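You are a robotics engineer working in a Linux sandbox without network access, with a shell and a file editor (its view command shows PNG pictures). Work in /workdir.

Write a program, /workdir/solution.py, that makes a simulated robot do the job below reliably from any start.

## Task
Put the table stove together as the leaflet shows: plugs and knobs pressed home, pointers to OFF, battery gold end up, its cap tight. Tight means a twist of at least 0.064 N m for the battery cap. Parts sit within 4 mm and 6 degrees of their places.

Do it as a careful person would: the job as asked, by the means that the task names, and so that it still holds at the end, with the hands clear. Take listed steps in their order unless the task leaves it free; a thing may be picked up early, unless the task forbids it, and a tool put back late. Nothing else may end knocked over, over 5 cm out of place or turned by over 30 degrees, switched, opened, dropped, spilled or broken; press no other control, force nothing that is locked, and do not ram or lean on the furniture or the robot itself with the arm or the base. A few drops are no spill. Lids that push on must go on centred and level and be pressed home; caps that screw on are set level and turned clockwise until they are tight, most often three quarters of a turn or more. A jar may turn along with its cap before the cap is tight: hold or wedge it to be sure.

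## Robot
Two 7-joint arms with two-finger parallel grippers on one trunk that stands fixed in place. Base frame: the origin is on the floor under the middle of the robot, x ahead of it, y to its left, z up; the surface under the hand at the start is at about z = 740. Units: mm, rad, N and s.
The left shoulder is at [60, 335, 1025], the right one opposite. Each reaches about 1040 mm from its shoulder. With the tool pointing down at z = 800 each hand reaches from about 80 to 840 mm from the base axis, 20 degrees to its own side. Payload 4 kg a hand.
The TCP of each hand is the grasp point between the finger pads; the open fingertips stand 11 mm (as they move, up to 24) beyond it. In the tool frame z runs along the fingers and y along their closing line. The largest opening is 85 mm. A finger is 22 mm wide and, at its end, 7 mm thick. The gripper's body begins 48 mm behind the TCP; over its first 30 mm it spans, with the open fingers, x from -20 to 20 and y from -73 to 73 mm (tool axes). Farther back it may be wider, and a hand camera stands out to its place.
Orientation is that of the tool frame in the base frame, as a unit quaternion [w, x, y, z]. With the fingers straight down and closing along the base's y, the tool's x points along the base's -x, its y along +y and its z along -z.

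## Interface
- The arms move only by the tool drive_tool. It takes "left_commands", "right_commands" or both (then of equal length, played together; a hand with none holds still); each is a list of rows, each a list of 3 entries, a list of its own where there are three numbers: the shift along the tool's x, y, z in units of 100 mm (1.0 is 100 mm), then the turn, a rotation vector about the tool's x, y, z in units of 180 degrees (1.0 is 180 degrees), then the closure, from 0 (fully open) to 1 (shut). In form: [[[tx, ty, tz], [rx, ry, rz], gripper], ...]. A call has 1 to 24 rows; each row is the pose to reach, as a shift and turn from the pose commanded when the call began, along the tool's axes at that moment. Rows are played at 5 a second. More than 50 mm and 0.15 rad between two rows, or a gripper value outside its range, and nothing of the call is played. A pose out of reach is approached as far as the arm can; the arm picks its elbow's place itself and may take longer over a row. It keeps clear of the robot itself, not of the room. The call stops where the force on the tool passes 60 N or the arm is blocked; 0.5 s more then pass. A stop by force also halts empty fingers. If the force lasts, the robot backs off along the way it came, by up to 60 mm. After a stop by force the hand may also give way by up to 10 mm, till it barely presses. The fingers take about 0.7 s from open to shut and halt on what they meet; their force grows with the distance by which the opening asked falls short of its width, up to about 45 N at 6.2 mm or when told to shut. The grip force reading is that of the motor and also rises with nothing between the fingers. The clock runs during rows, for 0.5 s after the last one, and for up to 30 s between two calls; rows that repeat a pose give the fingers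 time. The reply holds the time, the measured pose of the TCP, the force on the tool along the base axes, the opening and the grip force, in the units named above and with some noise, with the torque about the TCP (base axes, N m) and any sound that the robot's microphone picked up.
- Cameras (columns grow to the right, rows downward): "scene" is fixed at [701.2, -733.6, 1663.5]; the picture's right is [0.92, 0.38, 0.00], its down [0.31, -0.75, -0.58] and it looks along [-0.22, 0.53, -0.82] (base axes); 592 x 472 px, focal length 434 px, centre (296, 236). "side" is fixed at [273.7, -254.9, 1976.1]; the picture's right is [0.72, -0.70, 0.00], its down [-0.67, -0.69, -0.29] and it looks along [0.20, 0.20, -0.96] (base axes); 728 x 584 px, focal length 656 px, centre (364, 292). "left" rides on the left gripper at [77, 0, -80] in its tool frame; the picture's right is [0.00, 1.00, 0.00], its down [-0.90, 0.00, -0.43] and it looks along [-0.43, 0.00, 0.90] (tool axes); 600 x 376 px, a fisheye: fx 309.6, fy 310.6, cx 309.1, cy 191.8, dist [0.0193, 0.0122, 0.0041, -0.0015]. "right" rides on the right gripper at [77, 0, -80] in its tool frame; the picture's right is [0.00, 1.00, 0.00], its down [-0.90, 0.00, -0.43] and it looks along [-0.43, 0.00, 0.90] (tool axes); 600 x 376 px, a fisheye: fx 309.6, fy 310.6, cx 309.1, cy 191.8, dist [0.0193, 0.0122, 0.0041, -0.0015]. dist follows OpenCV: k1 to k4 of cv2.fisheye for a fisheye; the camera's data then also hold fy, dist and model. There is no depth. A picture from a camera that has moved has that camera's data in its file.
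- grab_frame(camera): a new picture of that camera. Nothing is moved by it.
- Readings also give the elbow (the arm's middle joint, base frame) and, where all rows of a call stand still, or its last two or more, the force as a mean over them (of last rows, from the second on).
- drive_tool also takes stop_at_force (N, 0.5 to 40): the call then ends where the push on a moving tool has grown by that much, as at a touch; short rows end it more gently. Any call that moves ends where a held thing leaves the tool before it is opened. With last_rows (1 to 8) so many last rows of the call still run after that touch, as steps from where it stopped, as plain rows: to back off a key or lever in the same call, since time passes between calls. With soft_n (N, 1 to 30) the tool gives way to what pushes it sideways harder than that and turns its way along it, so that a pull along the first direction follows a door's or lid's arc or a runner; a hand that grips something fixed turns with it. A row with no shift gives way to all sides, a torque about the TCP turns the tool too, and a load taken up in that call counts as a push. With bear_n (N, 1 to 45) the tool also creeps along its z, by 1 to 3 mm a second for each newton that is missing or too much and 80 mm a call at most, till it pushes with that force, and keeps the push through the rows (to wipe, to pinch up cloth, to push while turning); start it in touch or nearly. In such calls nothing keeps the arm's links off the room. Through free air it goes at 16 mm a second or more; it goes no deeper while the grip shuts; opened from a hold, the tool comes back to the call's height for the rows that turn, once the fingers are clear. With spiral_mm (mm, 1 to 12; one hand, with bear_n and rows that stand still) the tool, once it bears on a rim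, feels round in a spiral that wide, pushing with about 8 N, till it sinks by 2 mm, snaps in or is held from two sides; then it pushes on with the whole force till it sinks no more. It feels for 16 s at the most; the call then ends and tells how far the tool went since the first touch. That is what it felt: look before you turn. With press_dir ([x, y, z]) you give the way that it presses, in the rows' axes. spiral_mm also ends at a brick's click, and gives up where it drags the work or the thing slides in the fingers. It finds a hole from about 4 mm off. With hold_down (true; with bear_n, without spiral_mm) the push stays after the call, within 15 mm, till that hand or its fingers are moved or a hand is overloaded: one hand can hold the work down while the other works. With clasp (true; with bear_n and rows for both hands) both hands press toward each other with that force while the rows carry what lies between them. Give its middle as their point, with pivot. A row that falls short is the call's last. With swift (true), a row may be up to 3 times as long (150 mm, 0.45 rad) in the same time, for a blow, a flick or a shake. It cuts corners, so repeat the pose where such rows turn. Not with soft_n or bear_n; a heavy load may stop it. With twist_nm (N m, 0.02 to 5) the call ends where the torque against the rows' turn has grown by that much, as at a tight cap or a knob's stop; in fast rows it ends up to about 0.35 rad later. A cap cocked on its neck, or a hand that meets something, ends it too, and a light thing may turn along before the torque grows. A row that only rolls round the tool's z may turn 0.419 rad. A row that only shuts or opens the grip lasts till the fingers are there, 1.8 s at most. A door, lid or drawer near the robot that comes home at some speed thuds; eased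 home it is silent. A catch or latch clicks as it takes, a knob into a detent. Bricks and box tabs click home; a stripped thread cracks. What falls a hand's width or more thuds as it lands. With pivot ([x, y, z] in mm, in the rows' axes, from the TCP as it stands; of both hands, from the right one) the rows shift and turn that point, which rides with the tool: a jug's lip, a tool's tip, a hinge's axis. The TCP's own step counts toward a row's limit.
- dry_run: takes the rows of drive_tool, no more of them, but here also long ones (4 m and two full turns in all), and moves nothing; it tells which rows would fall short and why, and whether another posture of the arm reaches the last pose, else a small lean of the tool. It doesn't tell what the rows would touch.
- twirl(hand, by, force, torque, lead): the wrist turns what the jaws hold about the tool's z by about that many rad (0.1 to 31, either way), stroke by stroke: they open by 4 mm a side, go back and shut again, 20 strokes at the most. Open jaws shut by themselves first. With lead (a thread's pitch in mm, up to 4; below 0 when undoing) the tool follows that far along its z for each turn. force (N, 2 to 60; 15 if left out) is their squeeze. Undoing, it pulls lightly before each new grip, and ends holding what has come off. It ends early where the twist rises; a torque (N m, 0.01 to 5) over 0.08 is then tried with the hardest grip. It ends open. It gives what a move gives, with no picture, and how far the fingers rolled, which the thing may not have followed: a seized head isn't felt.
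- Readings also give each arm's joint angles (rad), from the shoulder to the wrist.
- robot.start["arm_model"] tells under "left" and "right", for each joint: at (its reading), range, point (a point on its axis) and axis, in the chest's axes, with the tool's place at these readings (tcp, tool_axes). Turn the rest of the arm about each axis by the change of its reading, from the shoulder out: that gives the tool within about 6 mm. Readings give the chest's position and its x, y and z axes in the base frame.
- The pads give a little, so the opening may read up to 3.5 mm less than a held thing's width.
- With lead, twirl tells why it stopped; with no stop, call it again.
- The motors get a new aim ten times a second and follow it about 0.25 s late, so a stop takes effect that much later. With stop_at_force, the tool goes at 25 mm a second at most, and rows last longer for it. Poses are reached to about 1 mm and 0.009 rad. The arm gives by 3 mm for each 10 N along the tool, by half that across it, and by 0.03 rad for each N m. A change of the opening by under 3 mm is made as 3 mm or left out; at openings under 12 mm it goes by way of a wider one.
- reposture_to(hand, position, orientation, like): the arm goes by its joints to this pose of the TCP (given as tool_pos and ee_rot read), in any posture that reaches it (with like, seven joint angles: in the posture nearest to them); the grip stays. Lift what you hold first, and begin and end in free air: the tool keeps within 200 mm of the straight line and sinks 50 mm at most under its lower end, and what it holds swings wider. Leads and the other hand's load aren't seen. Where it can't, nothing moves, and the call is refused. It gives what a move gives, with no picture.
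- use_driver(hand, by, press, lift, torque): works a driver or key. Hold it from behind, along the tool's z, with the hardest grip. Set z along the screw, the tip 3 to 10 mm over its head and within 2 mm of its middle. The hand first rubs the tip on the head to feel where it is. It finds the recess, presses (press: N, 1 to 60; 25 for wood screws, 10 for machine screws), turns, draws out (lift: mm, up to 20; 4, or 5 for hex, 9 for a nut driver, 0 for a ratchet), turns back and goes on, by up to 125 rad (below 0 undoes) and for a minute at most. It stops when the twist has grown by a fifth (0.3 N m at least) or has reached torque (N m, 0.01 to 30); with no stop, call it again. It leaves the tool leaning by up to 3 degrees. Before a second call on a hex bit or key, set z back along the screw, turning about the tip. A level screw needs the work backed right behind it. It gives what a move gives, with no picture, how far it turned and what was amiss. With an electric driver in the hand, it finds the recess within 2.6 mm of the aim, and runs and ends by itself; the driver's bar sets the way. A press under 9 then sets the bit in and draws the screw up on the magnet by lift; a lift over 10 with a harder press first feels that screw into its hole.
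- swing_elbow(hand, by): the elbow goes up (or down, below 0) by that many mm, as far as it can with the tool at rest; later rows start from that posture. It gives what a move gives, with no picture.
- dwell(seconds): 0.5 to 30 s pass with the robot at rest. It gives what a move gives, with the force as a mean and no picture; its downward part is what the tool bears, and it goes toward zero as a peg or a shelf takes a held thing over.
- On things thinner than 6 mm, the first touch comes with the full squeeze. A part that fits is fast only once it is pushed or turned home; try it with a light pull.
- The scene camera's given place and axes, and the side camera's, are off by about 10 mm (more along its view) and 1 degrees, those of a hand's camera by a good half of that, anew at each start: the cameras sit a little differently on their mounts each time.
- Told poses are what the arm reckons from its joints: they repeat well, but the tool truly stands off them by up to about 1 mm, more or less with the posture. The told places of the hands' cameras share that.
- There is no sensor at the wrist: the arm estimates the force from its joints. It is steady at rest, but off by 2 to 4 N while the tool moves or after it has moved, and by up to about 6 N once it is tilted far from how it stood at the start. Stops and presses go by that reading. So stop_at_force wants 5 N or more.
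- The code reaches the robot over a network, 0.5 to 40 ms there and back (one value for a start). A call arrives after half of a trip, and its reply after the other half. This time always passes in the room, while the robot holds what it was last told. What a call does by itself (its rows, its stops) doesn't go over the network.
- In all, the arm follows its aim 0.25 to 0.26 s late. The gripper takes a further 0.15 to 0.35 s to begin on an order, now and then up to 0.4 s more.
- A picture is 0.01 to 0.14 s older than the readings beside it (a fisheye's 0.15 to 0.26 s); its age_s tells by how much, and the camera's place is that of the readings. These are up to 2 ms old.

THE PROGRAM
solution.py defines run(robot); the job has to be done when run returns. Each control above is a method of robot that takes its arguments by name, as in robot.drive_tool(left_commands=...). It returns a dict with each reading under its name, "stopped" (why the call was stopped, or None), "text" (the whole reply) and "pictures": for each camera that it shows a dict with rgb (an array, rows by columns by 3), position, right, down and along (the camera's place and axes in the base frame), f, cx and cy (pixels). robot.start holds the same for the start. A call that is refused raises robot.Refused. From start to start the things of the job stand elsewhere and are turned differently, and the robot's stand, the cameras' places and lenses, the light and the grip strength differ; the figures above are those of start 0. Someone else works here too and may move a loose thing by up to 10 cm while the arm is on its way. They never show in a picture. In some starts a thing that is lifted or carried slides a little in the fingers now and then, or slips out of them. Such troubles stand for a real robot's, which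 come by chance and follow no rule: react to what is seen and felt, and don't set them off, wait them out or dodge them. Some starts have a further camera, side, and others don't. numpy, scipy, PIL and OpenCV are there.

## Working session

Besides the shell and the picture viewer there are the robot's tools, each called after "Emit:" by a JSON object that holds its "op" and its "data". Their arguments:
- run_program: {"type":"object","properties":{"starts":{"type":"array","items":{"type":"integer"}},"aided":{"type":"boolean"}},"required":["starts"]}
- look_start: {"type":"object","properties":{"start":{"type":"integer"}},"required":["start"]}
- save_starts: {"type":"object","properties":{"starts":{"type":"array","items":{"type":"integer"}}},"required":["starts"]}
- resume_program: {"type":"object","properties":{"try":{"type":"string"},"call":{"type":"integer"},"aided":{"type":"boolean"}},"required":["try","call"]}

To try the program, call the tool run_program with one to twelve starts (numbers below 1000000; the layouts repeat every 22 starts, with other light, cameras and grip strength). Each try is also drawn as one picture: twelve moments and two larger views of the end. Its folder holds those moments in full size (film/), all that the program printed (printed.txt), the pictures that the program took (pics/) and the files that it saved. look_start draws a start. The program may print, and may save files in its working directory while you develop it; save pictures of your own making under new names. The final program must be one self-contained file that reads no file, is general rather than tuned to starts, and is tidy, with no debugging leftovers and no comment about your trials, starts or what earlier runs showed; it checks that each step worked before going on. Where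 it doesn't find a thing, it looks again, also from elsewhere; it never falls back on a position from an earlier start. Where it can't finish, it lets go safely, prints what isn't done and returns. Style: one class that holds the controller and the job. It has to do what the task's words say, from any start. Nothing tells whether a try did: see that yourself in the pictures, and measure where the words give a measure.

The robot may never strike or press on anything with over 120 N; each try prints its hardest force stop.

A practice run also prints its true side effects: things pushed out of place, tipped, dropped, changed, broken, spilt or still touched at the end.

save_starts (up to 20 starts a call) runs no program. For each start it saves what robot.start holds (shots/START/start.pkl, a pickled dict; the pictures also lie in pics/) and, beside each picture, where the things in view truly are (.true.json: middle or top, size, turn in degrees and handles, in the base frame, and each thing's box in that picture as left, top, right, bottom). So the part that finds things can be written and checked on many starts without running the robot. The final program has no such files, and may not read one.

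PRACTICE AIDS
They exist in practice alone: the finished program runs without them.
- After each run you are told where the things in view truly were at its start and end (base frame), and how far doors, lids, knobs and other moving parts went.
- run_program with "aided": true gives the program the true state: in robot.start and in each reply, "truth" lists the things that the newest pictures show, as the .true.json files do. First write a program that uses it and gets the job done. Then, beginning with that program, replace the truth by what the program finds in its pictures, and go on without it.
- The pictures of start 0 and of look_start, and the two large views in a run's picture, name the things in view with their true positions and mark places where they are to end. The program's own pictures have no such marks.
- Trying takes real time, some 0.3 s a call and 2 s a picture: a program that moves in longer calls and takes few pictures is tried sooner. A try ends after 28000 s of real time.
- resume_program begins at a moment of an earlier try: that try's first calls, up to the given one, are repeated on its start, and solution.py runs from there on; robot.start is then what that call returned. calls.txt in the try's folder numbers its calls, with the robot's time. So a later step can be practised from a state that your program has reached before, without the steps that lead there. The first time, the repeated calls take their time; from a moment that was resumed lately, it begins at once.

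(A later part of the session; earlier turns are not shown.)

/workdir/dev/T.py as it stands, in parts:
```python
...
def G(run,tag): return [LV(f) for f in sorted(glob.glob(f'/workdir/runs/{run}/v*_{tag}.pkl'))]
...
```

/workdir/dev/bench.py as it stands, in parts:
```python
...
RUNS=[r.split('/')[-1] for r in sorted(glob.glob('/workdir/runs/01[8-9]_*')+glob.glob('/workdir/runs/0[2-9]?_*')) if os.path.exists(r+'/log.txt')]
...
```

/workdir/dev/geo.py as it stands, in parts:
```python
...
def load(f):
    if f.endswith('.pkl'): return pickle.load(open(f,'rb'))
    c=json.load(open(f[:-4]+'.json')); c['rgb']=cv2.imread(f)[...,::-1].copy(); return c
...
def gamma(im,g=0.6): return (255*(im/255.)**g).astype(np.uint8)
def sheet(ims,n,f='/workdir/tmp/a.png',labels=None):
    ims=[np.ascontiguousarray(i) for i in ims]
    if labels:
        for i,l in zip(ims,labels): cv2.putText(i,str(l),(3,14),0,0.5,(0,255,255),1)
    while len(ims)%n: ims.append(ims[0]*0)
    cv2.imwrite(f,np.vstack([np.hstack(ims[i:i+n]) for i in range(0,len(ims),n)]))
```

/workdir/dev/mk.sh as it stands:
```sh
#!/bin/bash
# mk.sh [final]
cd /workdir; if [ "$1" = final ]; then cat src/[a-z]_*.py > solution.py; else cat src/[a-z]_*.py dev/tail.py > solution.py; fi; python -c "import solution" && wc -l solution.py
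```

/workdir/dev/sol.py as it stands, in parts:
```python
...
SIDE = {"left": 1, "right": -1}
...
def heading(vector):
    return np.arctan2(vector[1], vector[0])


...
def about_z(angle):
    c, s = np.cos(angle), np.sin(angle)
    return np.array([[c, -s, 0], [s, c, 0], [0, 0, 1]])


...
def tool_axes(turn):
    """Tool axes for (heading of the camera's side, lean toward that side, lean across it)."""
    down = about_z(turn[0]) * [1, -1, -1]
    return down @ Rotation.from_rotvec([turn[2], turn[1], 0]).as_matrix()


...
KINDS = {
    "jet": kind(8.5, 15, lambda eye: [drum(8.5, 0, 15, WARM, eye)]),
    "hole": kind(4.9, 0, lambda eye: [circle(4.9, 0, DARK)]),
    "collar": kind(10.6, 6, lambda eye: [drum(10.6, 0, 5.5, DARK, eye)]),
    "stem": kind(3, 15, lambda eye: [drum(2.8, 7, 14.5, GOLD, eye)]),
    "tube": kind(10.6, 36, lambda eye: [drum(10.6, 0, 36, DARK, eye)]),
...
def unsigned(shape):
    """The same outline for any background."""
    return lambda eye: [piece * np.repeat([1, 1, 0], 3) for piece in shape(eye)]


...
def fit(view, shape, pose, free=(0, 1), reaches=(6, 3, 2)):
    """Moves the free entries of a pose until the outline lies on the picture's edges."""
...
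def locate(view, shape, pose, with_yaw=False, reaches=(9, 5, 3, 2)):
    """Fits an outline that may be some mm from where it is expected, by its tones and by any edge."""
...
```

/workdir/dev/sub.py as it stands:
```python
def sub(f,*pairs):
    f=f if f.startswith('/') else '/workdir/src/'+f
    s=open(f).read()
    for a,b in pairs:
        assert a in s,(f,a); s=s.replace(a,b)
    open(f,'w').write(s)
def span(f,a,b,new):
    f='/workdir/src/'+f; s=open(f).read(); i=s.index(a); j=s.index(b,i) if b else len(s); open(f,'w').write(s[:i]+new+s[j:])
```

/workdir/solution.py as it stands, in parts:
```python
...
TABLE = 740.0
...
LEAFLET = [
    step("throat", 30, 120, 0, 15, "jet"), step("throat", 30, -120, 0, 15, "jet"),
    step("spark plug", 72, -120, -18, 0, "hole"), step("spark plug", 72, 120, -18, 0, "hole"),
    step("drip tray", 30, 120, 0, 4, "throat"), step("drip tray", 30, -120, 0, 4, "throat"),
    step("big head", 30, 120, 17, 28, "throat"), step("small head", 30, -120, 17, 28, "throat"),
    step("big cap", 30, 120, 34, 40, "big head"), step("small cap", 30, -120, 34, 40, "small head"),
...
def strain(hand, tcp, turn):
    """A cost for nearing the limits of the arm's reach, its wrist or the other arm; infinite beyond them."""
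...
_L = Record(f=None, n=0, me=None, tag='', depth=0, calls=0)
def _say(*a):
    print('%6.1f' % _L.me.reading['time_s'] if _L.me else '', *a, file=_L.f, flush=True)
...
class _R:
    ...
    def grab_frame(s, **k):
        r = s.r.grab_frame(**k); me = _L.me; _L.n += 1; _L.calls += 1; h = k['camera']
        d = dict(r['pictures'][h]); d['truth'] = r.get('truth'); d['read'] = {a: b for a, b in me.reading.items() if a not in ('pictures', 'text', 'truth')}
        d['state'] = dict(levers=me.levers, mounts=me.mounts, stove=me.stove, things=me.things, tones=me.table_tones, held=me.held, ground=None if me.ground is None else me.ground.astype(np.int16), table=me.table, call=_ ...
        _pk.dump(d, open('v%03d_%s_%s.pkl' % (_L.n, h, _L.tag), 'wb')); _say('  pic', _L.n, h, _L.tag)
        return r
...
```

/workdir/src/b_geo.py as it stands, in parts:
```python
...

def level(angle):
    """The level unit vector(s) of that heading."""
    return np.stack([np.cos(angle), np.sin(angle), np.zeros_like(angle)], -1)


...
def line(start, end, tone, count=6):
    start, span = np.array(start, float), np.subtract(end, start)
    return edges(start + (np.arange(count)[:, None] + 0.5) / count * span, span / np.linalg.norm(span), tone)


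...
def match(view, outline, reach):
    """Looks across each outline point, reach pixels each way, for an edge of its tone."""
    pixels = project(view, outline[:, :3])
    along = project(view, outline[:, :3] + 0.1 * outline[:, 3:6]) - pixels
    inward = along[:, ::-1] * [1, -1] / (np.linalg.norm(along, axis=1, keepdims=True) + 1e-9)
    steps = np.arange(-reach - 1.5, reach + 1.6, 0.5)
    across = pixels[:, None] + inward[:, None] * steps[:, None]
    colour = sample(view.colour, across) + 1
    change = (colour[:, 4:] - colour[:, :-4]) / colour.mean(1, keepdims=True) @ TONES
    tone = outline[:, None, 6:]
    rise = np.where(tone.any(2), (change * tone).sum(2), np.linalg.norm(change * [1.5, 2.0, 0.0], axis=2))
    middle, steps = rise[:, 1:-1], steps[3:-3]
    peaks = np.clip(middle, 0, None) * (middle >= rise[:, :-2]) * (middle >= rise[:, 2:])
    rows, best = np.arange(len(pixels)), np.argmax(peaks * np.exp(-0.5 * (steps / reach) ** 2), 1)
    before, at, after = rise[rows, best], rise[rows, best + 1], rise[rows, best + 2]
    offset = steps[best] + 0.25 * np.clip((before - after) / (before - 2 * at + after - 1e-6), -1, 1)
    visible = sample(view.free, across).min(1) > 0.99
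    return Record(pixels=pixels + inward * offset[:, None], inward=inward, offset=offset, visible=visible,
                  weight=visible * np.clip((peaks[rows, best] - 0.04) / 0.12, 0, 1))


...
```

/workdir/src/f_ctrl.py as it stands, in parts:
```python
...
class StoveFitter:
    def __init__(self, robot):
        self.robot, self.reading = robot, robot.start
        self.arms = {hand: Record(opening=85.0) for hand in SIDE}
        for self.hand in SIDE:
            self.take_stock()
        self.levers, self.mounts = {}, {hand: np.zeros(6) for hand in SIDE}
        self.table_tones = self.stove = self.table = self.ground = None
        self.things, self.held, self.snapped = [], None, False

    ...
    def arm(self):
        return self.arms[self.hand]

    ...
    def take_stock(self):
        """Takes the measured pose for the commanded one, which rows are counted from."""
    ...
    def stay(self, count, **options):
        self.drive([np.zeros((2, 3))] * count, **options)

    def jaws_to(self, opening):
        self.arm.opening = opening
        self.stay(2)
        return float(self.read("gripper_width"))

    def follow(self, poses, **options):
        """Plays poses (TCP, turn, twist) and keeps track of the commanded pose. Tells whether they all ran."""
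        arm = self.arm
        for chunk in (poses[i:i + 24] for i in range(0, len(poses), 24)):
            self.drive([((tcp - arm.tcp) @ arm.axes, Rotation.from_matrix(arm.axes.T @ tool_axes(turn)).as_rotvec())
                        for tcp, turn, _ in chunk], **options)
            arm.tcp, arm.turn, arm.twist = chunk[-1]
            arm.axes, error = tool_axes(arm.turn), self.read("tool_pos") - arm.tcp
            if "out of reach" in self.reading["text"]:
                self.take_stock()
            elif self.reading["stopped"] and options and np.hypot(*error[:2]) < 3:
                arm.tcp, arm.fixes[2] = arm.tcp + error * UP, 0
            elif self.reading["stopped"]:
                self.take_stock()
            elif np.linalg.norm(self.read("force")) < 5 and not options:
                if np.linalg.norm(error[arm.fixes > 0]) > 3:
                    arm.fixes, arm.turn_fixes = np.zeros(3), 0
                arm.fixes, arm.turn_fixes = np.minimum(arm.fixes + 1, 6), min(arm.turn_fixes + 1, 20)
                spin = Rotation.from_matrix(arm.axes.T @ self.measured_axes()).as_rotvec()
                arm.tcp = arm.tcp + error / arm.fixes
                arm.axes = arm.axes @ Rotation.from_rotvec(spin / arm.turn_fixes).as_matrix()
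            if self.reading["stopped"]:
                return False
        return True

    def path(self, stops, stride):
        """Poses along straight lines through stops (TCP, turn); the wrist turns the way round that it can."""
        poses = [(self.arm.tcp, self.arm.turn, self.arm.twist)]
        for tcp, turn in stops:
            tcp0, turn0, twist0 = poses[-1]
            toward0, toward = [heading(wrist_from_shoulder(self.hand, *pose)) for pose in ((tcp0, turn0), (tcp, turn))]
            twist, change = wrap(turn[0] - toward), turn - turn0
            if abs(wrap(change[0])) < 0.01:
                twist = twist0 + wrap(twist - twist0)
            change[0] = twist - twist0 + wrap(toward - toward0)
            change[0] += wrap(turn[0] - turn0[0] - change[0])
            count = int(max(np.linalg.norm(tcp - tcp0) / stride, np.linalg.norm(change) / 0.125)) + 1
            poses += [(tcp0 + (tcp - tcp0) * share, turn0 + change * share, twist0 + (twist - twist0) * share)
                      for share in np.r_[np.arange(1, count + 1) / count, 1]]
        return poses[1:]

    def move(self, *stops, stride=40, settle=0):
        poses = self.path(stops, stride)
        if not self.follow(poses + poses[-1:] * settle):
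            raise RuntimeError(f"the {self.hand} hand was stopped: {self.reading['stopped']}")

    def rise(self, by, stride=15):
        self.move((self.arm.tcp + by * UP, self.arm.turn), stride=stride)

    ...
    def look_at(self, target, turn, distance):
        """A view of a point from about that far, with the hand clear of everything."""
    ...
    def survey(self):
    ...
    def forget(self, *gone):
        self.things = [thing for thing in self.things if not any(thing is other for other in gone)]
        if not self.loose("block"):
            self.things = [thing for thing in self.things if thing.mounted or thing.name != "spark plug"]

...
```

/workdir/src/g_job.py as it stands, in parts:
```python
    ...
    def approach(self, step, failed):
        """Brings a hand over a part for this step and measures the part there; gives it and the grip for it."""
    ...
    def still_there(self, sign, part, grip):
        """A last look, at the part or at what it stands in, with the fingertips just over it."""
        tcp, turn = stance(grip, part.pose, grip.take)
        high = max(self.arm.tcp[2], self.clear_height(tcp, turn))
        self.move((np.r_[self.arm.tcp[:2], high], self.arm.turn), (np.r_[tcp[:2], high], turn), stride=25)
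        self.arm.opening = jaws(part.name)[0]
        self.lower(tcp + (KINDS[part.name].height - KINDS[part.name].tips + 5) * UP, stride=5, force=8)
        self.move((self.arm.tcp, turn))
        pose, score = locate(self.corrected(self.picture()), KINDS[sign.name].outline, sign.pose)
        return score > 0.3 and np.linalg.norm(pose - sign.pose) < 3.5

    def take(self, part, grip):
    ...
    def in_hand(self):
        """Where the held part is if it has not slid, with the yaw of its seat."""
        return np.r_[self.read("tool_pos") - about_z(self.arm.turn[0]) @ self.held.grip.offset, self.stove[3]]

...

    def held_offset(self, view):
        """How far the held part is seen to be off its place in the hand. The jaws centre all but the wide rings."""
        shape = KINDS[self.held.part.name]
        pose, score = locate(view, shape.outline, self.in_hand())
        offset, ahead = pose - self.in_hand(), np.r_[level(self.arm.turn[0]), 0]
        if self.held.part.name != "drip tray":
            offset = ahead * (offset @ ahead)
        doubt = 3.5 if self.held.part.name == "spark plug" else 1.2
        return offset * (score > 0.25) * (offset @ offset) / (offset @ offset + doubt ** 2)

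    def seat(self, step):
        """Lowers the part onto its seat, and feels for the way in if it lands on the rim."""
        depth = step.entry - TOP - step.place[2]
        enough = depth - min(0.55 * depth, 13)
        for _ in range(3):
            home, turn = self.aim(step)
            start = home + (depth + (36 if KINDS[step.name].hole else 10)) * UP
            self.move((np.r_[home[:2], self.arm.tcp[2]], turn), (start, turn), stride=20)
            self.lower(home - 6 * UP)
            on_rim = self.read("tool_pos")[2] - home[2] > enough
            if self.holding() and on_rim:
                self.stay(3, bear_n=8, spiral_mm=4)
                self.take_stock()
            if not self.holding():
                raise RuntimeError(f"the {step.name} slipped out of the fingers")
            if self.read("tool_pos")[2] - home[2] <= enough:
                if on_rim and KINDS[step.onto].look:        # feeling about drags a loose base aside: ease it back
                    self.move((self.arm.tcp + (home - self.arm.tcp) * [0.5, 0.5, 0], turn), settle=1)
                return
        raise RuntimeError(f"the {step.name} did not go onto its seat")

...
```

View /workdir/tmp/a.png

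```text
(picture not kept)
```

```bash
cd /workdir/dev; cat > t13.py <<'E'
from bench import *
KEY={'throat':'throat','drip tray':'tray','big head':'big burner head','small head':'small burner head','big cap':'big burner cap','small cap':'small burner cap','simmer cap':'simmer','pan rest':'rest','chrome ring':'ring','battery':'ignition battery','spark plug':'plug','knob':'stove knob','battery cap':'battery cap'}
def helds(run):
    last=None
    for v in G(run,'aim-*'):
        h=v.state['held']; n=h.part.name; az=heading(v.tool[:,0]); spin=Rotation.from_matrix(tool_axes((az,0,0)).T@v.tool).as_rotvec()[2]; az-=spin
        ex=np.r_[v.tcp-about_z(az)@h.grip.offset,v.state['stove'][3]]
        T=[t for t in v.truth or [] if KEY[n] in t['name'] and np.linalg.norm(np.array(t['centre'])-ex[:3]-[0,0,KINDS[n].height/2])<20]
        no=int(v.name[1:4]); first=last!=no-1; last=no
        tr=np.r_[(np.array(T[0]['centre'])-ex[:3]-[0,0,KINDS[n].height/2])@about_z(az),T[0]['tilt']] if T else None
        yield Record(n=n,v=v,ex=ex,az=az,tr=tr,first=first,run=run,lean=h.grip.lean[0])
if __name__=='__main__':
  np.set_printoptions(precision=1)
  R=collections.defaultdict(list)
  for run in RUNS:
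    if run<'019': continue
    for c in helds(run):
        p,_=locate(c.v,KINDS[c.n].outline,c.ex); p,s=fit(c.v,unsigned(KINDS[c.n].outline),p,(0,1,2),(4,3,2,2,2)); d=(p-c.ex)[:3]@about_z(c.az)
        slid=c.tr is not None and (c.tr[2]<-2 or c.tr[3]>2)
        if slid or (c.tr is None and abs(d[2])>3.5 and c.n!='spark plug'): print(run[4:],c.v.name,c.lean,'true',c.tr,'fit',d,round(s,2))
        else: R[c.n].append(d)
  for n,r in R.items(): print(n,np.mean(r,0),np.std(r,0))
E
python t13.py
```

```text
start13 v077_right_aim-knob 0.2 true None fit [-0.   0.   5.5] 0.62
start20 v015_left_aim-throat 0 true [-2.6 -0.2 -2.7  0. ] fit [-2.4  0.1 -2.6] 0.84
start20 v039_left_aim-bighead 0 true [-0.6 -0.7 -2.6  0. ] fit [-1.2  0.  -2.9] 0.84
start22 v055_left_aim-simmercap 0 true [ 0.4 -0.2 -2.8  0. ] fit [ 0.9 -0.1 -1.7] 0.76
start3 v038_right_aim-driptray 0 true [-1.9 -1.4 -9.6  5. ] fit [ 0.  -4.1  1. ] 0.27
start3 v039_right_aim-driptray 0 true [-3.  -0.8 -4.   1. ] fit [-3.8  0.9 -4.7] 0.45
start7 v048_right_aim-driptray 0 true [-2.4  1.5 -3.   3. ] fit [-2.3 -3.6 -6. ] 0.48
start7 v094_left_aim-knob 0 true None fit [-1.2 -0.  -7. ] 0.8
start7 v095_left_aim-knob 0 true None fit [ 0.9  0.5 -3.8] 0.7
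start7 v100_left_aim-knob 0 true None fit [-0.2 -0.2 -5.3] 0.84
start7 v101_left_aim-knob 0 true None fit [ 0.  -0.  -5.1] 0.84
start7 v104_left_aim-knob 0 true None fit [-1.  -0.  -8.3] 0.83
start7 v105_left_aim-knob 0 true None fit [-0.1 -0.  -6.7] 0.85
throat [-0.9  0.1 -0.9] [0.8 0.3 0.9]
spark plug [1.9 0.  1.7] [2.5 0.4 2.4]
drip tray [-1.1  0.4 -1.6] [2.2 1.3 0.9]
big head [-0.8 -0.  -1. ] [0.6 0.1 0.4]
small head [-0.8 -0.  -1. ] [0.5 0.1 0.6]
big cap [-0.4  0.  -1.1] [1.  0.1 0.6]
small cap [-1.4 -0.  -1.6] [0.5 0.1 0.4]
simmer cap [ 0.  -0.1 -0.4] [0.9 0.1 0.6]
pan rest [-0.3 -0.2 -1.2] [0.6 0.4 0.6]
chrome ring [-0.6 -0.  -0.3] [0.7 0.1 0.5]
knob [-0.2  0.  -1. ] [1.3 0.1 1. ]
battery [-1.3 -0.  -1.3] [0.4 0.3 0.5]
battery cap [-0.9  0.  -2.3] [0.6 0.1 0.6]
```

```bash
cd /workdir/dev; cat > t9.py <<'E'
from T import *
ims=[]
V=G('019_start20','*-simmercap')
for v in [V[2],V[3],V[4]]+G('019_start20','search-smallcap')[:1]+G('019_start13','search-knob')[:1]+G('019_start7','approach-sparkplug')[1:2]:
    print(v.name,[(t['name'],t['centre'],t['tilt']) for t in v.truth if 'simmer' in t['name'] or 'small burner cap' in t['name']])
    ims.append(gamma(v.rgb[...,::-1].copy(),.7)[:,60:540])
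sheet(ims,3)
E
python t9.py; grep -B6 'steps farther' ../runs/019_start12/log.txt | cut -c1-200
```

```text
v070_left_search-simmercap [('small burner cap', [513.0, -72.0, 843.0], 0), ('simmer cap', [689.0, 145.0, 749.0], 180)]
v071_left_approach-simmercap [('small burner cap', [513.0, -72.0, 843.0], 0), ('simmer cap', [689.0, 145.0, 749.0], 180)]
v072_left_approach-simmercap [('small burner cap', [513.0, -72.0, 843.0], 0), ('simmer cap', [689.0, 145.0, 749.0], 180)]
v051_right_search-smallcap [('small burner cap', [792.0, -95.0, 746.0], 0), ('simmer cap', [768.0, 150.0, 749.0], 0)]
v080_right_search-knob [('small burner cap', [521.0, -71.0, 843.0], 0), ('simmer cap', [521.0, 169.0, 850.0], 0)]
v023_right_approach-sparkplug [('small burner cap', [732.0, 33.0, 746.0], 0), ('simmer cap', [804.0, -255.0, 749.0], 0)]
 241.9     . l 2  [322.8, 470.3, 880.6] F [0.2, -1.7, 3.4] w 14.1 q7 1.518  
 241.9   pic 33 left approach-driptray
 241.9   fit approach-driptray [365.76 430.56 740.     0.  ] d [-0.28  0.45  0.    0.  ] score 0.82
 241.9 < approach drip tray ({drip tray [366.04 430.11 740.     0.  ] 0.89 False} {left (0 -0.35) [ 0.   79.24 28.08] 0.52 0.00 0.02})
 241.9 > take drip tray
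 242.7     . l 24 {'stop_at_force': 8} [323.5, 469.9, 880.4] F [1.2, -0.6, 3.2] w 14.1 q7 1.515  left hand out of reach, approached as far as the arm can: row 1 (row 1: joint 1 at its end (1 is at the
 242.7 !! take drip tray Refused('row 1 steps farther than a row can; nothing moved')
```

View /workdir/tmp/a.png

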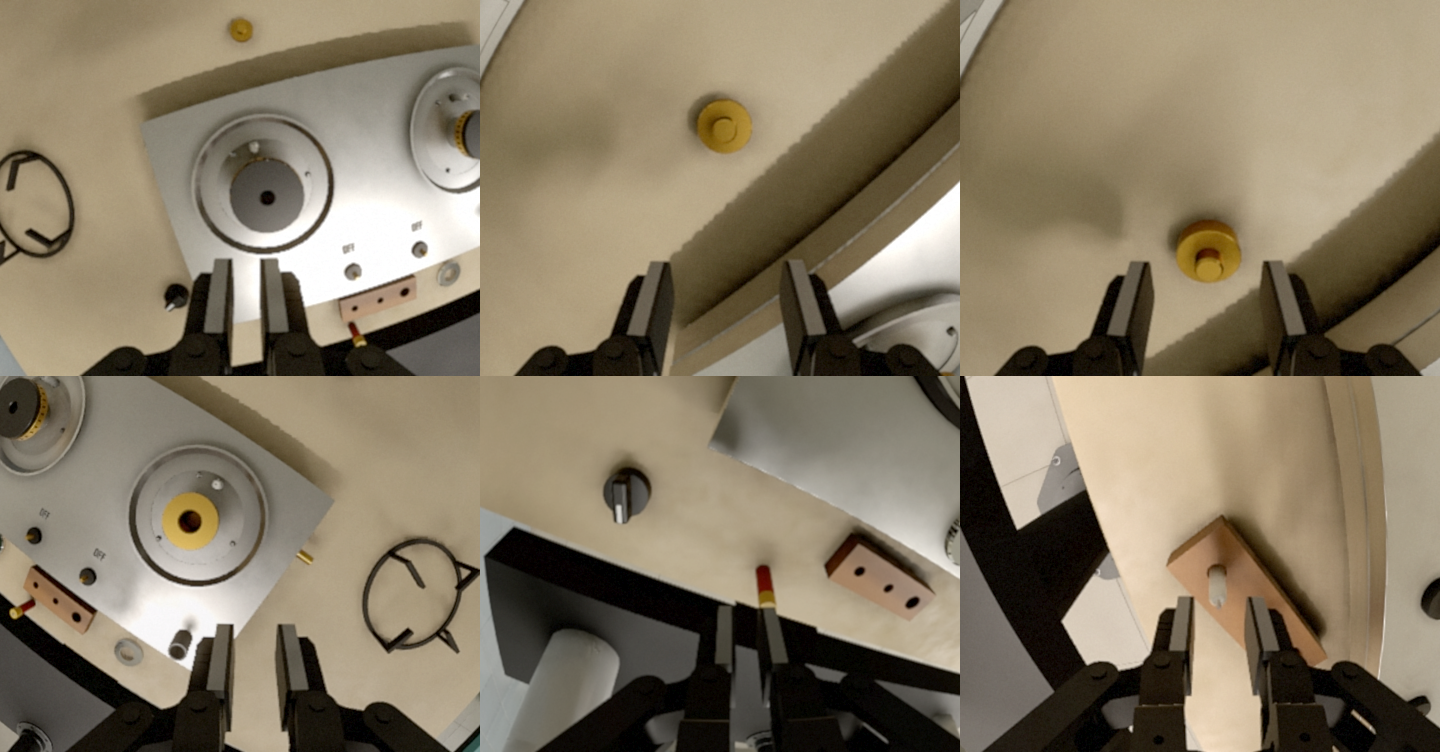

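```bash
cd /workdir/dev; cat > ed.py <<'E'
from sub import *
sub('f_ctrl.py',('''                self.take_stock()
            elif self.reading["stopped"] and options''','''                self.take_stock()
                if np.linalg.norm(error) > 5:
                    return
            elif self.reading["stopped"] and options'''),
('''                return False
        return True

    def path''','''                return

    def path'''),(" Tells whether they all ran.",""),
('''        if not self.follow(poses + poses[-1:] * settle):
''','''        self.follow(poses + poses[-1:] * settle)
        if self.reading["stopped"]:
'''))
sub('g_job.py',("KINDS[sign.name].outline, sign.pose)\n        return score","KINDS[sign.name].outline, sign.pose, reaches=(4, 2))\n        return score"))
span('g_job.py','    def held_offset','    def seat(','''    def held_offset(self, view):
        """How far the held part is seen to have slid from its place in the hand; small amounts are doubted."""
        name, expected = self.held.part.name, self.in_hand()
        expected[:3] += 1.3 * unit(expected[:3] - view.place)       # it looks a little farther off than it is
        pose, _ = locate(view, KINDS[name].outline, expected)
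        free = (0, 1) if name == "drip tray" else (0, 1, 2)
        pose, score = fit(view, unsigned(KINDS[name].outline), pose, free, (4, 3, 2, 2, 2))
        offset = (pose - expected)[:3] @ about_z(self.arm.turn[0])
        doubt = np.array({"drip tray": (2, 3, 1), "spark plug": (12, 12, 12)}.get(name, (1.2, 9, 1.5)))
        return np.r_[about_z(self.arm.turn[0]) @ (offset ** 3 / (offset ** 2 + doubt ** 2)), 0] * (score > 0.35)

''')
sub('b_geo.py',('''def level(angle):''','''def unit(vector):
    return vector / (np.linalg.norm(vector, axis=-1, keepdims=True) + 1e-9)


def level(angle):'''),("inward = along[:, ::-1] * [1, -1] / (np.linalg.norm(along, axis=1, keepdims=True) + 1e-9)","inward = unit(along[:, ::-1] * [1, -1])"),("span / np.linalg.norm(span)","unit(span)"))
E
python ed.py; cat > x_drop.py <<'E'


def run(robot):
    _L.f = open('log.txt', 'w'); me = _L.me = StoveFitter(_R(robot)); rng = np.random.default_rng(int(abs(robot.start['left_tool_pos'][0]) * 10))
    me.survey()
    for k in (17, 18, 15, 10, 2, 0, 13, 9, 7, 16, 1, 8, 6, 14, 4):
        step = LEAFLET[k]
        try:
            part, grip = me.approach(step, []); me.take(part, grip)
            me.rise(95, stride=40)
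            goal = np.r_[me.arm.tcp[:2] + 12 * unit(me.arm.tcp[:2] - me.stove[:2]) * (me.arm.tcp[0] > 420), me.arm.tcp[2]]
            turn = me.arm.turn + [0, rng.choice([.3, .5]), 0]
            me.move((goal, turn if strain(me.hand, goal, turn) < 9 else me.arm.turn))
            me.arm.opening = 85; me.held = None; me.stay(4); me.forget(part)
            _L.tag = 'far-' + step.name.replace(' ', ''); near = me.arm.tcp.copy()
            me.look_at(np.r_[near[:2], TABLE], np.array([grip.take, grip.lean[0], 0]), 330)
            T = robot.grab_frame(camera=me.hand)['truth']
            key = step.name.split()[-1]
            T = sorted([t for t in T if t['name'].endswith(key) and abs(max(t['size']) - max(2 * KINDS[step.name].radius, KINDS[step.name].height)) < 9], key=lambda t: np.hypot(*(t['centre'] - near)[:2]))
            if T: near = np.array(T[0]['centre'])
            _say('REST', step.name, T[:1])
            _L.tag = 'near-' + step.name.replace(' ', '')
            for d in 0, -np.copysign(1.2, me.arm.twist):
                me.look_at(np.r_[near[:2], TABLE + 10], np.array([grip.take + d, 0, 0]), 175)
        except Exception as e:
            _say('skip', step.name, repr(e)[:100])
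            try: me.held = None; me.jaws_to(85); me.rise(100)
            except Exception: pass
E
./mk.sh; cat x_drop.py >> ../solution.py
```

```text
1294 solution.py
```

Emit:
{"op": "run_program", "data": {"starts": [14,15,19], "aided": true}}

```text
start 14: the program ran to its end; ended at 514 s after 328 calls; force stops 0; side effects: stove big knob on the floor; stove cell on the floor; picture: runs/020_start14/film.png
truly, at the start (base frame, mm): table stove middle [534.0, 26.0, 789.0], turned -88.0 degrees; burner throat middle [757.0, 194.0, 754.0], turned 113.0 degrees; drip tray middle [371.0, 425.0, 746.0], turned -157.0 degrees; big burner head middle [737.0, 86.0, 751.0], turned 76.0 degrees; big burner cap middle [666.0, 346.0, 746.0], turned 33.0 degrees; round pan rest middle [621.0, 562.0, 772.0], turned 44.0 degrees; chrome knob ring middle [344.0, 223.0, 743.0], turned 2.0 degrees; burner throat middle [727.0, -46.0, 754.0], turned -79.0 degrees; drip tray middle [434.0, -343.0, 746.0], turned -86.0 degrees; small burner head middle [755.0, -118.0, 751.0], turned -20.0 degrees; small burner cap middle [753.0, -205.0, 746.0], turned -97.0 degrees; round pan rest middle [649.0, -371.0, 772.0], turned -160.0 degrees; chrome knob ring middle [328.0, -124.0, 743.0], turned 61.0 degrees; simmer cap middle [819.0, -253.0, 749.0], turned -13.0 degrees; ignition battery middle [298.0, 175.0, 765.0], turned -108.0 degrees; spark plug middle [355.0, 79.0, 770.0], turned -92.0 degrees
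truly, at the end (base frame, mm): table stove middle [534.0, 26.0, 789.0], turned -88.0 degrees; burner throat middle [830.0, 159.0, 754.0], turned 122.0 degrees; drip tray middle [378.0, 433.0, 746.0], turned -158.0 degrees; big burner head middle [737.0, 86.0, 751.0], turned 76.0 degrees; big burner cap middle [804.0, 379.0, 746.0], turned -113.0 degrees; round pan rest middle [621.0, 562.0, 772.0], turned 44.0 degrees; chrome knob ring middle [346.0, 228.0, 743.0], turned -8.0 degrees; burner throat middle [727.0, -46.0, 754.0], turned -79.0 degrees; drip tray middle [434.0, -343.0, 746.0], turned -86.0 degrees; small burner head middle [755.0, -118.0, 751.0], turned -20.0 degrees; small burner cap middle [855.0, -168.0, 748.0], turned -95.0 degrees; round pan rest middle [649.0, -371.0, 772.0], turned -160.0 degrees; chrome knob ring middle [326.0, -115.0, 743.0], turned 62.0 degrees; simmer cap middle [883.0, -292.0, 749.0], turned 112.0 degrees; ignition battery middle [573.0, 20.0, 7.0], turned 62.0 degrees; spark plug middle [350.0, 125.0, 744.0], turned -176.0 degrees

start 15: the program ran to its end; ended at 475 s after 308 calls; force stops 0; side effects: stove small knob on the floor; picture: runs/020_start15/film.png
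truly, at the start (base frame, mm): table stove middle [540.0, -13.0, 789.0], turned -90.0 degrees; burner throat middle [759.0, 150.0, 754.0], turned -88.0 degrees; drip tray middle [415.0, 451.0, 746.0], turned -99.0 degrees; big burner head middle [791.0, 65.0, 751.0], turned -65.0 degrees; big burner cap middle [818.0, 328.0, 746.0], turned -41.0 degrees; round pan rest middle [627.0, 379.0, 772.0], turned -98.0 degrees; chrome knob ring middle [329.0, 115.0, 743.0], turned -97.0 degrees; burner throat middle [814.0, -82.0, 754.0], turned 17.0 degrees; drip tray middle [389.0, -408.0, 746.0], turned -96.0 degrees; small burner head middle [733.0, -167.0, 751.0], turned -88.0 degrees; small burner cap middle [773.0, -259.0, 746.0], turned -94.0 degrees; round pan rest middle [631.0, -388.0, 772.0], turned 178.0 degrees; chrome knob ring middle [345.0, -125.0, 743.0], turned -120.0 degrees; simmer cap middle [800.0, -27.0, 749.0], turned 87.0 degrees; ignition battery middle [382.0, 210.0, 765.0], turned -156.0 degrees; spark plug middle [357.0, 45.0, 770.0], turned -97.0 degrees
truly, at the end (base frame, mm):

start 19: the program ran to its end; ended at 480 s after 308 calls; force stops 0; side effects: none; picture: runs/020_start19/film.png
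truly, at the start (base frame, mm): table stove middle [540.0, 37.0, 789.0], turned -90.0 degrees; burner throat middle [713.0, 74.0, 754.0], turned 158.0 degrees; drip tray middle [470.0, 481.0, 746.0], turned 108.0 degrees; big burner head middle [744.0, 163.0, 751.0], turned -11.0 degrees; big burner cap middle [785.0, 340.0, 746.0], turned -55.0 degrees; round pan rest middle [706.0, 515.0, 772.0], turned -24.0 degrees; chrome knob ring middle [345.0, 245.0, 743.0], turned -152.0 degrees; burner throat middle [735.0, -15.0, 754.0], turned 139.0 degrees; drip tray middle [346.0, -342.0, 746.0], turned 0.0 degrees; small burner head middle [752.0, -220.0, 751.0], turned -128.0 degrees; small burner cap middle [479.0, -279.0, 746.0], turned 95.0 degrees; round pan rest middle [555.0, -476.0, 772.0], turned -28.0 degrees; chrome knob ring middle [366.0, -29.0, 743.0], turned 171.0 degrees; simmer cap middle [746.0, -133.0, 749.0], turned -53.0 degrees; ignition battery middle [313.0, -227.0, 765.0], turned -57.0 degrees; spark plug middle [346.0, 146.0, 770.0], turned -74.0 degrees
truly, at the end (base frame, mm):
```

```bash
cd /workdir/dev; for s in 14 15 19; do grep -h 'REST\|skip' ../runs/020_start$s/log.txt | sed "s/^ *[0-9.]* REST //; s/\[{'name.*'centre': //; s/, 'size.*'tilt':/ t/; s/, 'foot.*//; s/\.0//g" | cut -c1-70 | tr '\n' ';'; echo; done; cat > t9.py <<'E'
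from T import *
ims=[]
for s in 14,15,19:
  for v in G('020_start%d'%s,'near-*')[0::2]:
    im=gamma(v.rgb[...,::-1].copy(),.7)[10:260,184:434].copy(); cv2.putText(im,'%d %s'%(s,v.name[1:4]+v.name.split('-')[1]),(3,14),0,.45,(0,0,255),1); ims.append(cv2.resize(im,(200,200),interpolation=cv2.INTER_AREA))
sheet(ims,9)
E
python t9.py
```

```text
battery [573, 20, 7] t 90;battery cap [819, -253, 749] t 0;knob [];simmer cap [883, -292, 749] t 180;spark plug [350, 125, 744] t 90;throat [830, 159, 754] t 0;chrome ring [326, -115, 743] t 0;small cap [855, -168, 748] t 14; 300.7 skip small head RuntimeError('the fingers met something 95 mm a;knob []; 337.5 skip throat RuntimeError('the fingers met something 107 mm abov;big cap [804, 379, 746] t 180; 393.7 skip big head RuntimeError('the fingers met something 56 mm abo;chrome ring [346, 228, 743] t 0;drip tray [378, 433, 746] t 0;
battery [389, 250, 747] t 90;battery cap [802, -27, 749] t 0;knob [];simmer cap [761, 23, 749] t 0;spark plug [320, 42, 754] t 123;throat [789, 155, 759] t 90;chrome ring [344, -131, 743] t 0;small cap [893, -264, 746] t 0;small head [839, -168, 752] t 180;knob [];throat [867, -76, 763] t 48;big cap []; 415.3 skip big head RuntimeError('the fingers met something 5 mm abov;chrome ring [];drip tray [];
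battery [313, -227, 765] t 0;battery cap [746, -133, 749] t 0;knob [];simmer cap [800, -128, 754] t 90;spark plug [328, 130, 764] t 90;throat [];chrome ring [];small cap [];small head [];knob []; 358.7 skip throat RuntimeError('the fingers met something 98 mm above;big cap [];big head [];chrome ring [];drip tray [];
```

View /workdir/tmp/a.png

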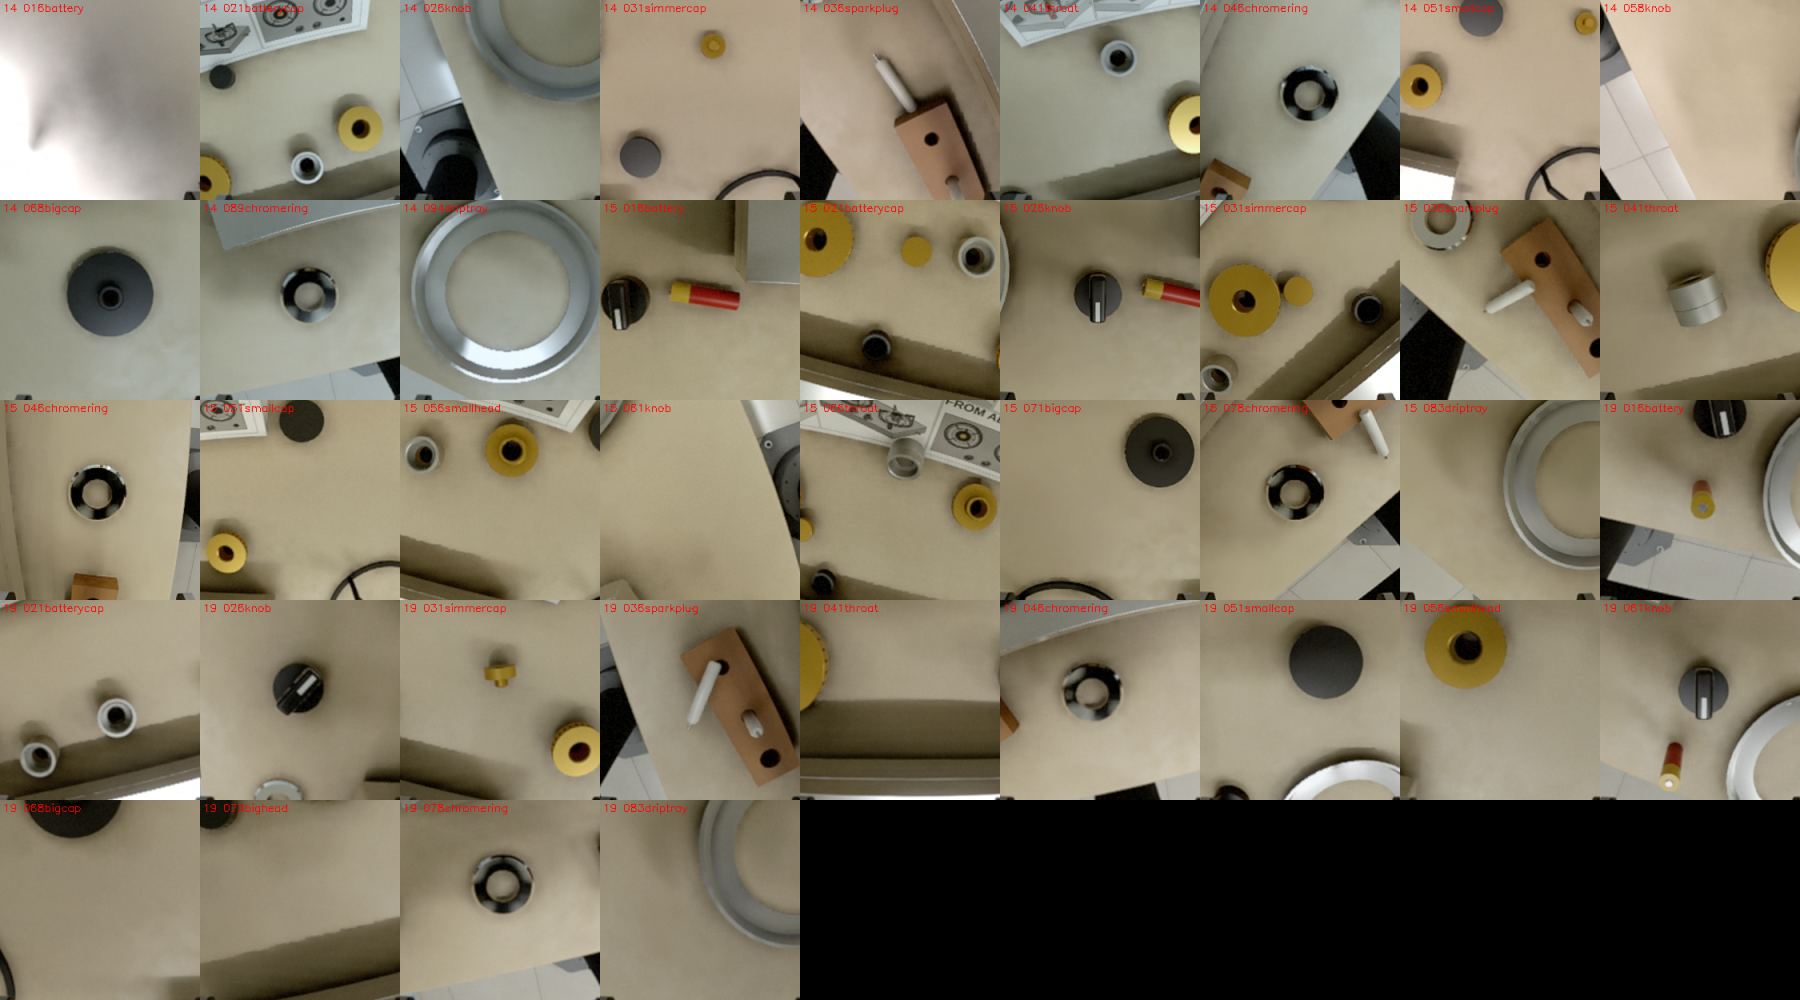

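```bash
cd /workdir; grep -h -B9 '!! take.*met some' runs/020*/log.txt | grep ' \. \|< appr' | sed 's/out of reach, approached as far as the arm can//; s/(1 is at the shoulder)//' | cut -c1-215; echo; grep -c 'out of reach' runs/019*/log.txt | tr '\n' ' '
```

```text
 297.3     . r 5  [704.6, -111.3, 888.3] F [1.2, -0.7, -0.6] w 68.4 q7 -1.148  right hand : row 3 (row 3: joint 1 at its end ; short by 23.0 mm and 0.017 rad)
 298.8     . r 24 {'stop_at_force': 8} [713.8, -114.0, 870.3] F [-0.2, -0.5, -0.4] w 68.4 q7 -1.134  right hand : row 5 (row 5: joint 1 at its end ; short by 5.0 mm and 0.0 rad)
 299.7     . r 2  [713.9, -117.2, 870.6] F [0.6, -1.2, -1.0] w 68.4 q7 -1.168  
 299.7 < approach small head ({small head [ 754.87 -117.29  740.      0.  ] 0.92 False} {right (0.20 0.00) [-2.72  0.   29.91] 6.02 0.52 1.53})
 300.7     . r 23 {'stop_at_force': 8} [716.6, -117.9, 864.9] F [2.3, -0.9, 0.2] w 68.4 q7 -1.164  right hand : row 2 (row 2: joint 1 at its end ; short by 4.0 mm and 0.0 rad)
 334.8     . r 8  [609.7, -65.2, 881.7] F [0.2, 0.1, -0.5] w 52.0 q7 -1.445  right hand : row 3 (row 3: joint 1 at its end ; short by 22.0 mm and 0.017 rad)
 335.7     . r 24 {'stop_at_force': 8} [614.4, -66.2, 878.9] F [2.1, 0.6, -0.3] w 52.0 q7 -1.443  right hand : row 2 (row 2: joint 1 at its end ; short by 5.0 mm and 0.0 rad)
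 336.8     . r 2  [614.7, -67.8, 879.4] F [2.7, 1.1, -0.5] w 52.0 q7 -1.511  
 336.8 < approach throat ({throat [726.93 -45.87 740.     0.  ] 0.76 False} {right (0.20 0.00) [-2.91  0.   32.33] 6.02 0.52 1.57})
 337.5     . r 24 {'stop_at_force': 8} [614.8, -67.8, 879.5] F [2.6, 1.1, -0.5] w 52.0 q7 -1.511  right hand : row 1 (row 1: joint 1 at its end ; short by 6.0 mm and 0.0 rad)
 390.8     . l 5  [697.4, 98.4, 831.9] F [-1.2, 0.6, 0.2] w 85.2 q7 -0.618  left hand : row 3 (row 3: joint 1 at its end ; short by 15.0 mm and 0.0 rad)
 392.0     . l 14 {'stop_at_force': 8} [701.6, 98.3, 824.5] F [-1.8, 0.9, 0.9] w 85.2 q7 -0.618  left hand : row 3 (row 3: joint 1 at its end ; short by 6.0 mm and 0.0 rad)
 392.9     . l 2  [702.2, 99.4, 824.9] F [-1.3, 0.2, 0.9] w 85.2 q7 -0.625  
 392.9 < approach big head ({big head [736.47  87.02 740.     0.  ] 0.82 False} {left (0.10 0.00) [-0.99  0.   26.32] 6.02 6.02 1.15})
 393.7     . l 15 {'stop_at_force': 8} [702.9, 100.7, 822.6] F [-1.0, 0.8, 1.6] w 85.2 q7 -0.621  left hand : row 1 (row 1: joint 1 at its end ; short by 3.0 mm and 0.0 rad)
 410.3     . l 6  [788.2, 66.9, 827.8] F [-1.9, 1.1, 2.2] w 85.2 q7 0.176  
 412.8     . l 10 {'stop_at_force': 8} [788.7, 66.5, 783.7] F [0.6, 0.3, 2.6] w 85.2 q7 0.195  
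 413.7     . l 2  [788.8, 66.5, 784.2] F [0.6, 0.1, 2.7] w 85.2 q7 0.195  
 413.7 < approach big head ({big head [791.27  65.76 740.     0.  ] 0.92 False} {left (0.30 0.00) [-2.84  0.   25.67] 6.02 6.02 2.34})
 415.3     . l 5 {'stop_at_force': 8} [790.3, 66.1, 770.2] F [-0.7, 1.6, 5.7] w 85.6 q7 0.215  
 355.8     . r 6  [669.9, -53.6, 882.6] F [-0.2, -1.3, 2.7] w 52.5 q7 -0.588  right hand : row 3 (row 3: joint 1 at its end ; short by 23.0 mm and 0.035 rad)
 356.7     . r 24 {'stop_at_force': 8} [673.3, -53.0, 879.4] F [-0.2, -1.7, 2.7] w 52.5 q7 -0.59  right hand : row 2 (row 2: joint 1 at its end ; short by 6.0 mm and 0.0 rad)
 357.6     . r 2  [673.4, -54.2, 879.7] F [0.4, -2.5, 1.8] w 52.5 q7 -0.517  
 357.6 < approach throat ({throat [736.53 -15.37 740.     0.  ] 0.69 False} {right (0.20 0.00) [-2.91  0.   32.33] 0.52 0.52 1.62})
 358.7     . r 24 {'stop_at_force': 8} [678.5, -51.4, 870.6] F [1.1, -3.8, 1.3] w 52.5 q7 -0.506  right hand : row 3 (row 3: joint 1 at its end ; short by 4.0 mm and 0.0 rad)

runs/019_start12/log.txt:3 runs/019_start13/log.txt:0 runs/019_start14/log.txt:0 runs/019_start15/log.txt:0 runs/019_start16/log.txt:0 runs/019_start18/log.txt:0 runs/019_start19/log.txt:0 runs/019_start20/log.txt:0 runs/019_start21/log.txt:0 runs/019_start22/log.txt:0 runs/019_start3/log.txt:0 runs/019_start7/log.txt:0 
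```

```bash
cd /workdir/dev; python - <<'E'
from T import *
s=pickle.load(open('/workdir/shots/0/start.pkl','rb'))
for h in SIDE:
    m=s['arm_model'][h]; print(h,{k:v for k,v in m.items() if k!='joints'})
    for j in m['joints']: print('  ',*j.values())
for run in '020_start14',:
  for f in sorted(glob.glob(f'/workdir/runs/{run}/v*right*.pkl'))[::2]:
    r=pickle.load(open(f,'rb'))['read']; print(f.split('/')[-1][:22],np.array(r['right_joint angles']),np.array(r['right_elbow']).round(),np.array(r['right_tool_pos']).round())
E
```

```text
left {'at': [0.02304, 0.19478, -0.41748, 1.54741, 0.08011, 1.41511, 2.69514], 'range': [[-3.05433, 3.05433], [-2.19911, 2.19911], [-3.05433, 3.05433], [0.03491, 2.53073], [-3.05433, 3.05433], [-2.04204, 2.04204], [-3.05433, 3.05433]], 'point': [[60.0, 330.0, -128.4], [60.1, 335.4, 0.0], [101.0, 340.8, 206.4], [139.0, 334.1, 413.3], [322.2, 239.5, 381.7], [416.5, 194.2, 365.4], [416.7, 194.1, 197.9]], 'axis': [[0.0, 0.0, -1.0], [0.023, 0.9997, 0.0], [0.1935, -0.0045, 0.9811], [0.4188, 0.9047, -0.0785], [0.8915, -0.426, -0.154], [0.4313, 0.9022, 0.0006], [0.0012, 0.0001, -1.0]], 'slides': [False, False, False, False, False, False, False], 'tcp': [416.8, 194.1, 55.9], 'tool_axes': [[-1.0, -0.0005, -0.0012], [-0.0005, 1.0, 0.0001], [0.0012, 0.0001, -1.0]]}Traceback (most recent call last):
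  File "<stdin>", line 5, in <module>
KeyError: 'joints'
```

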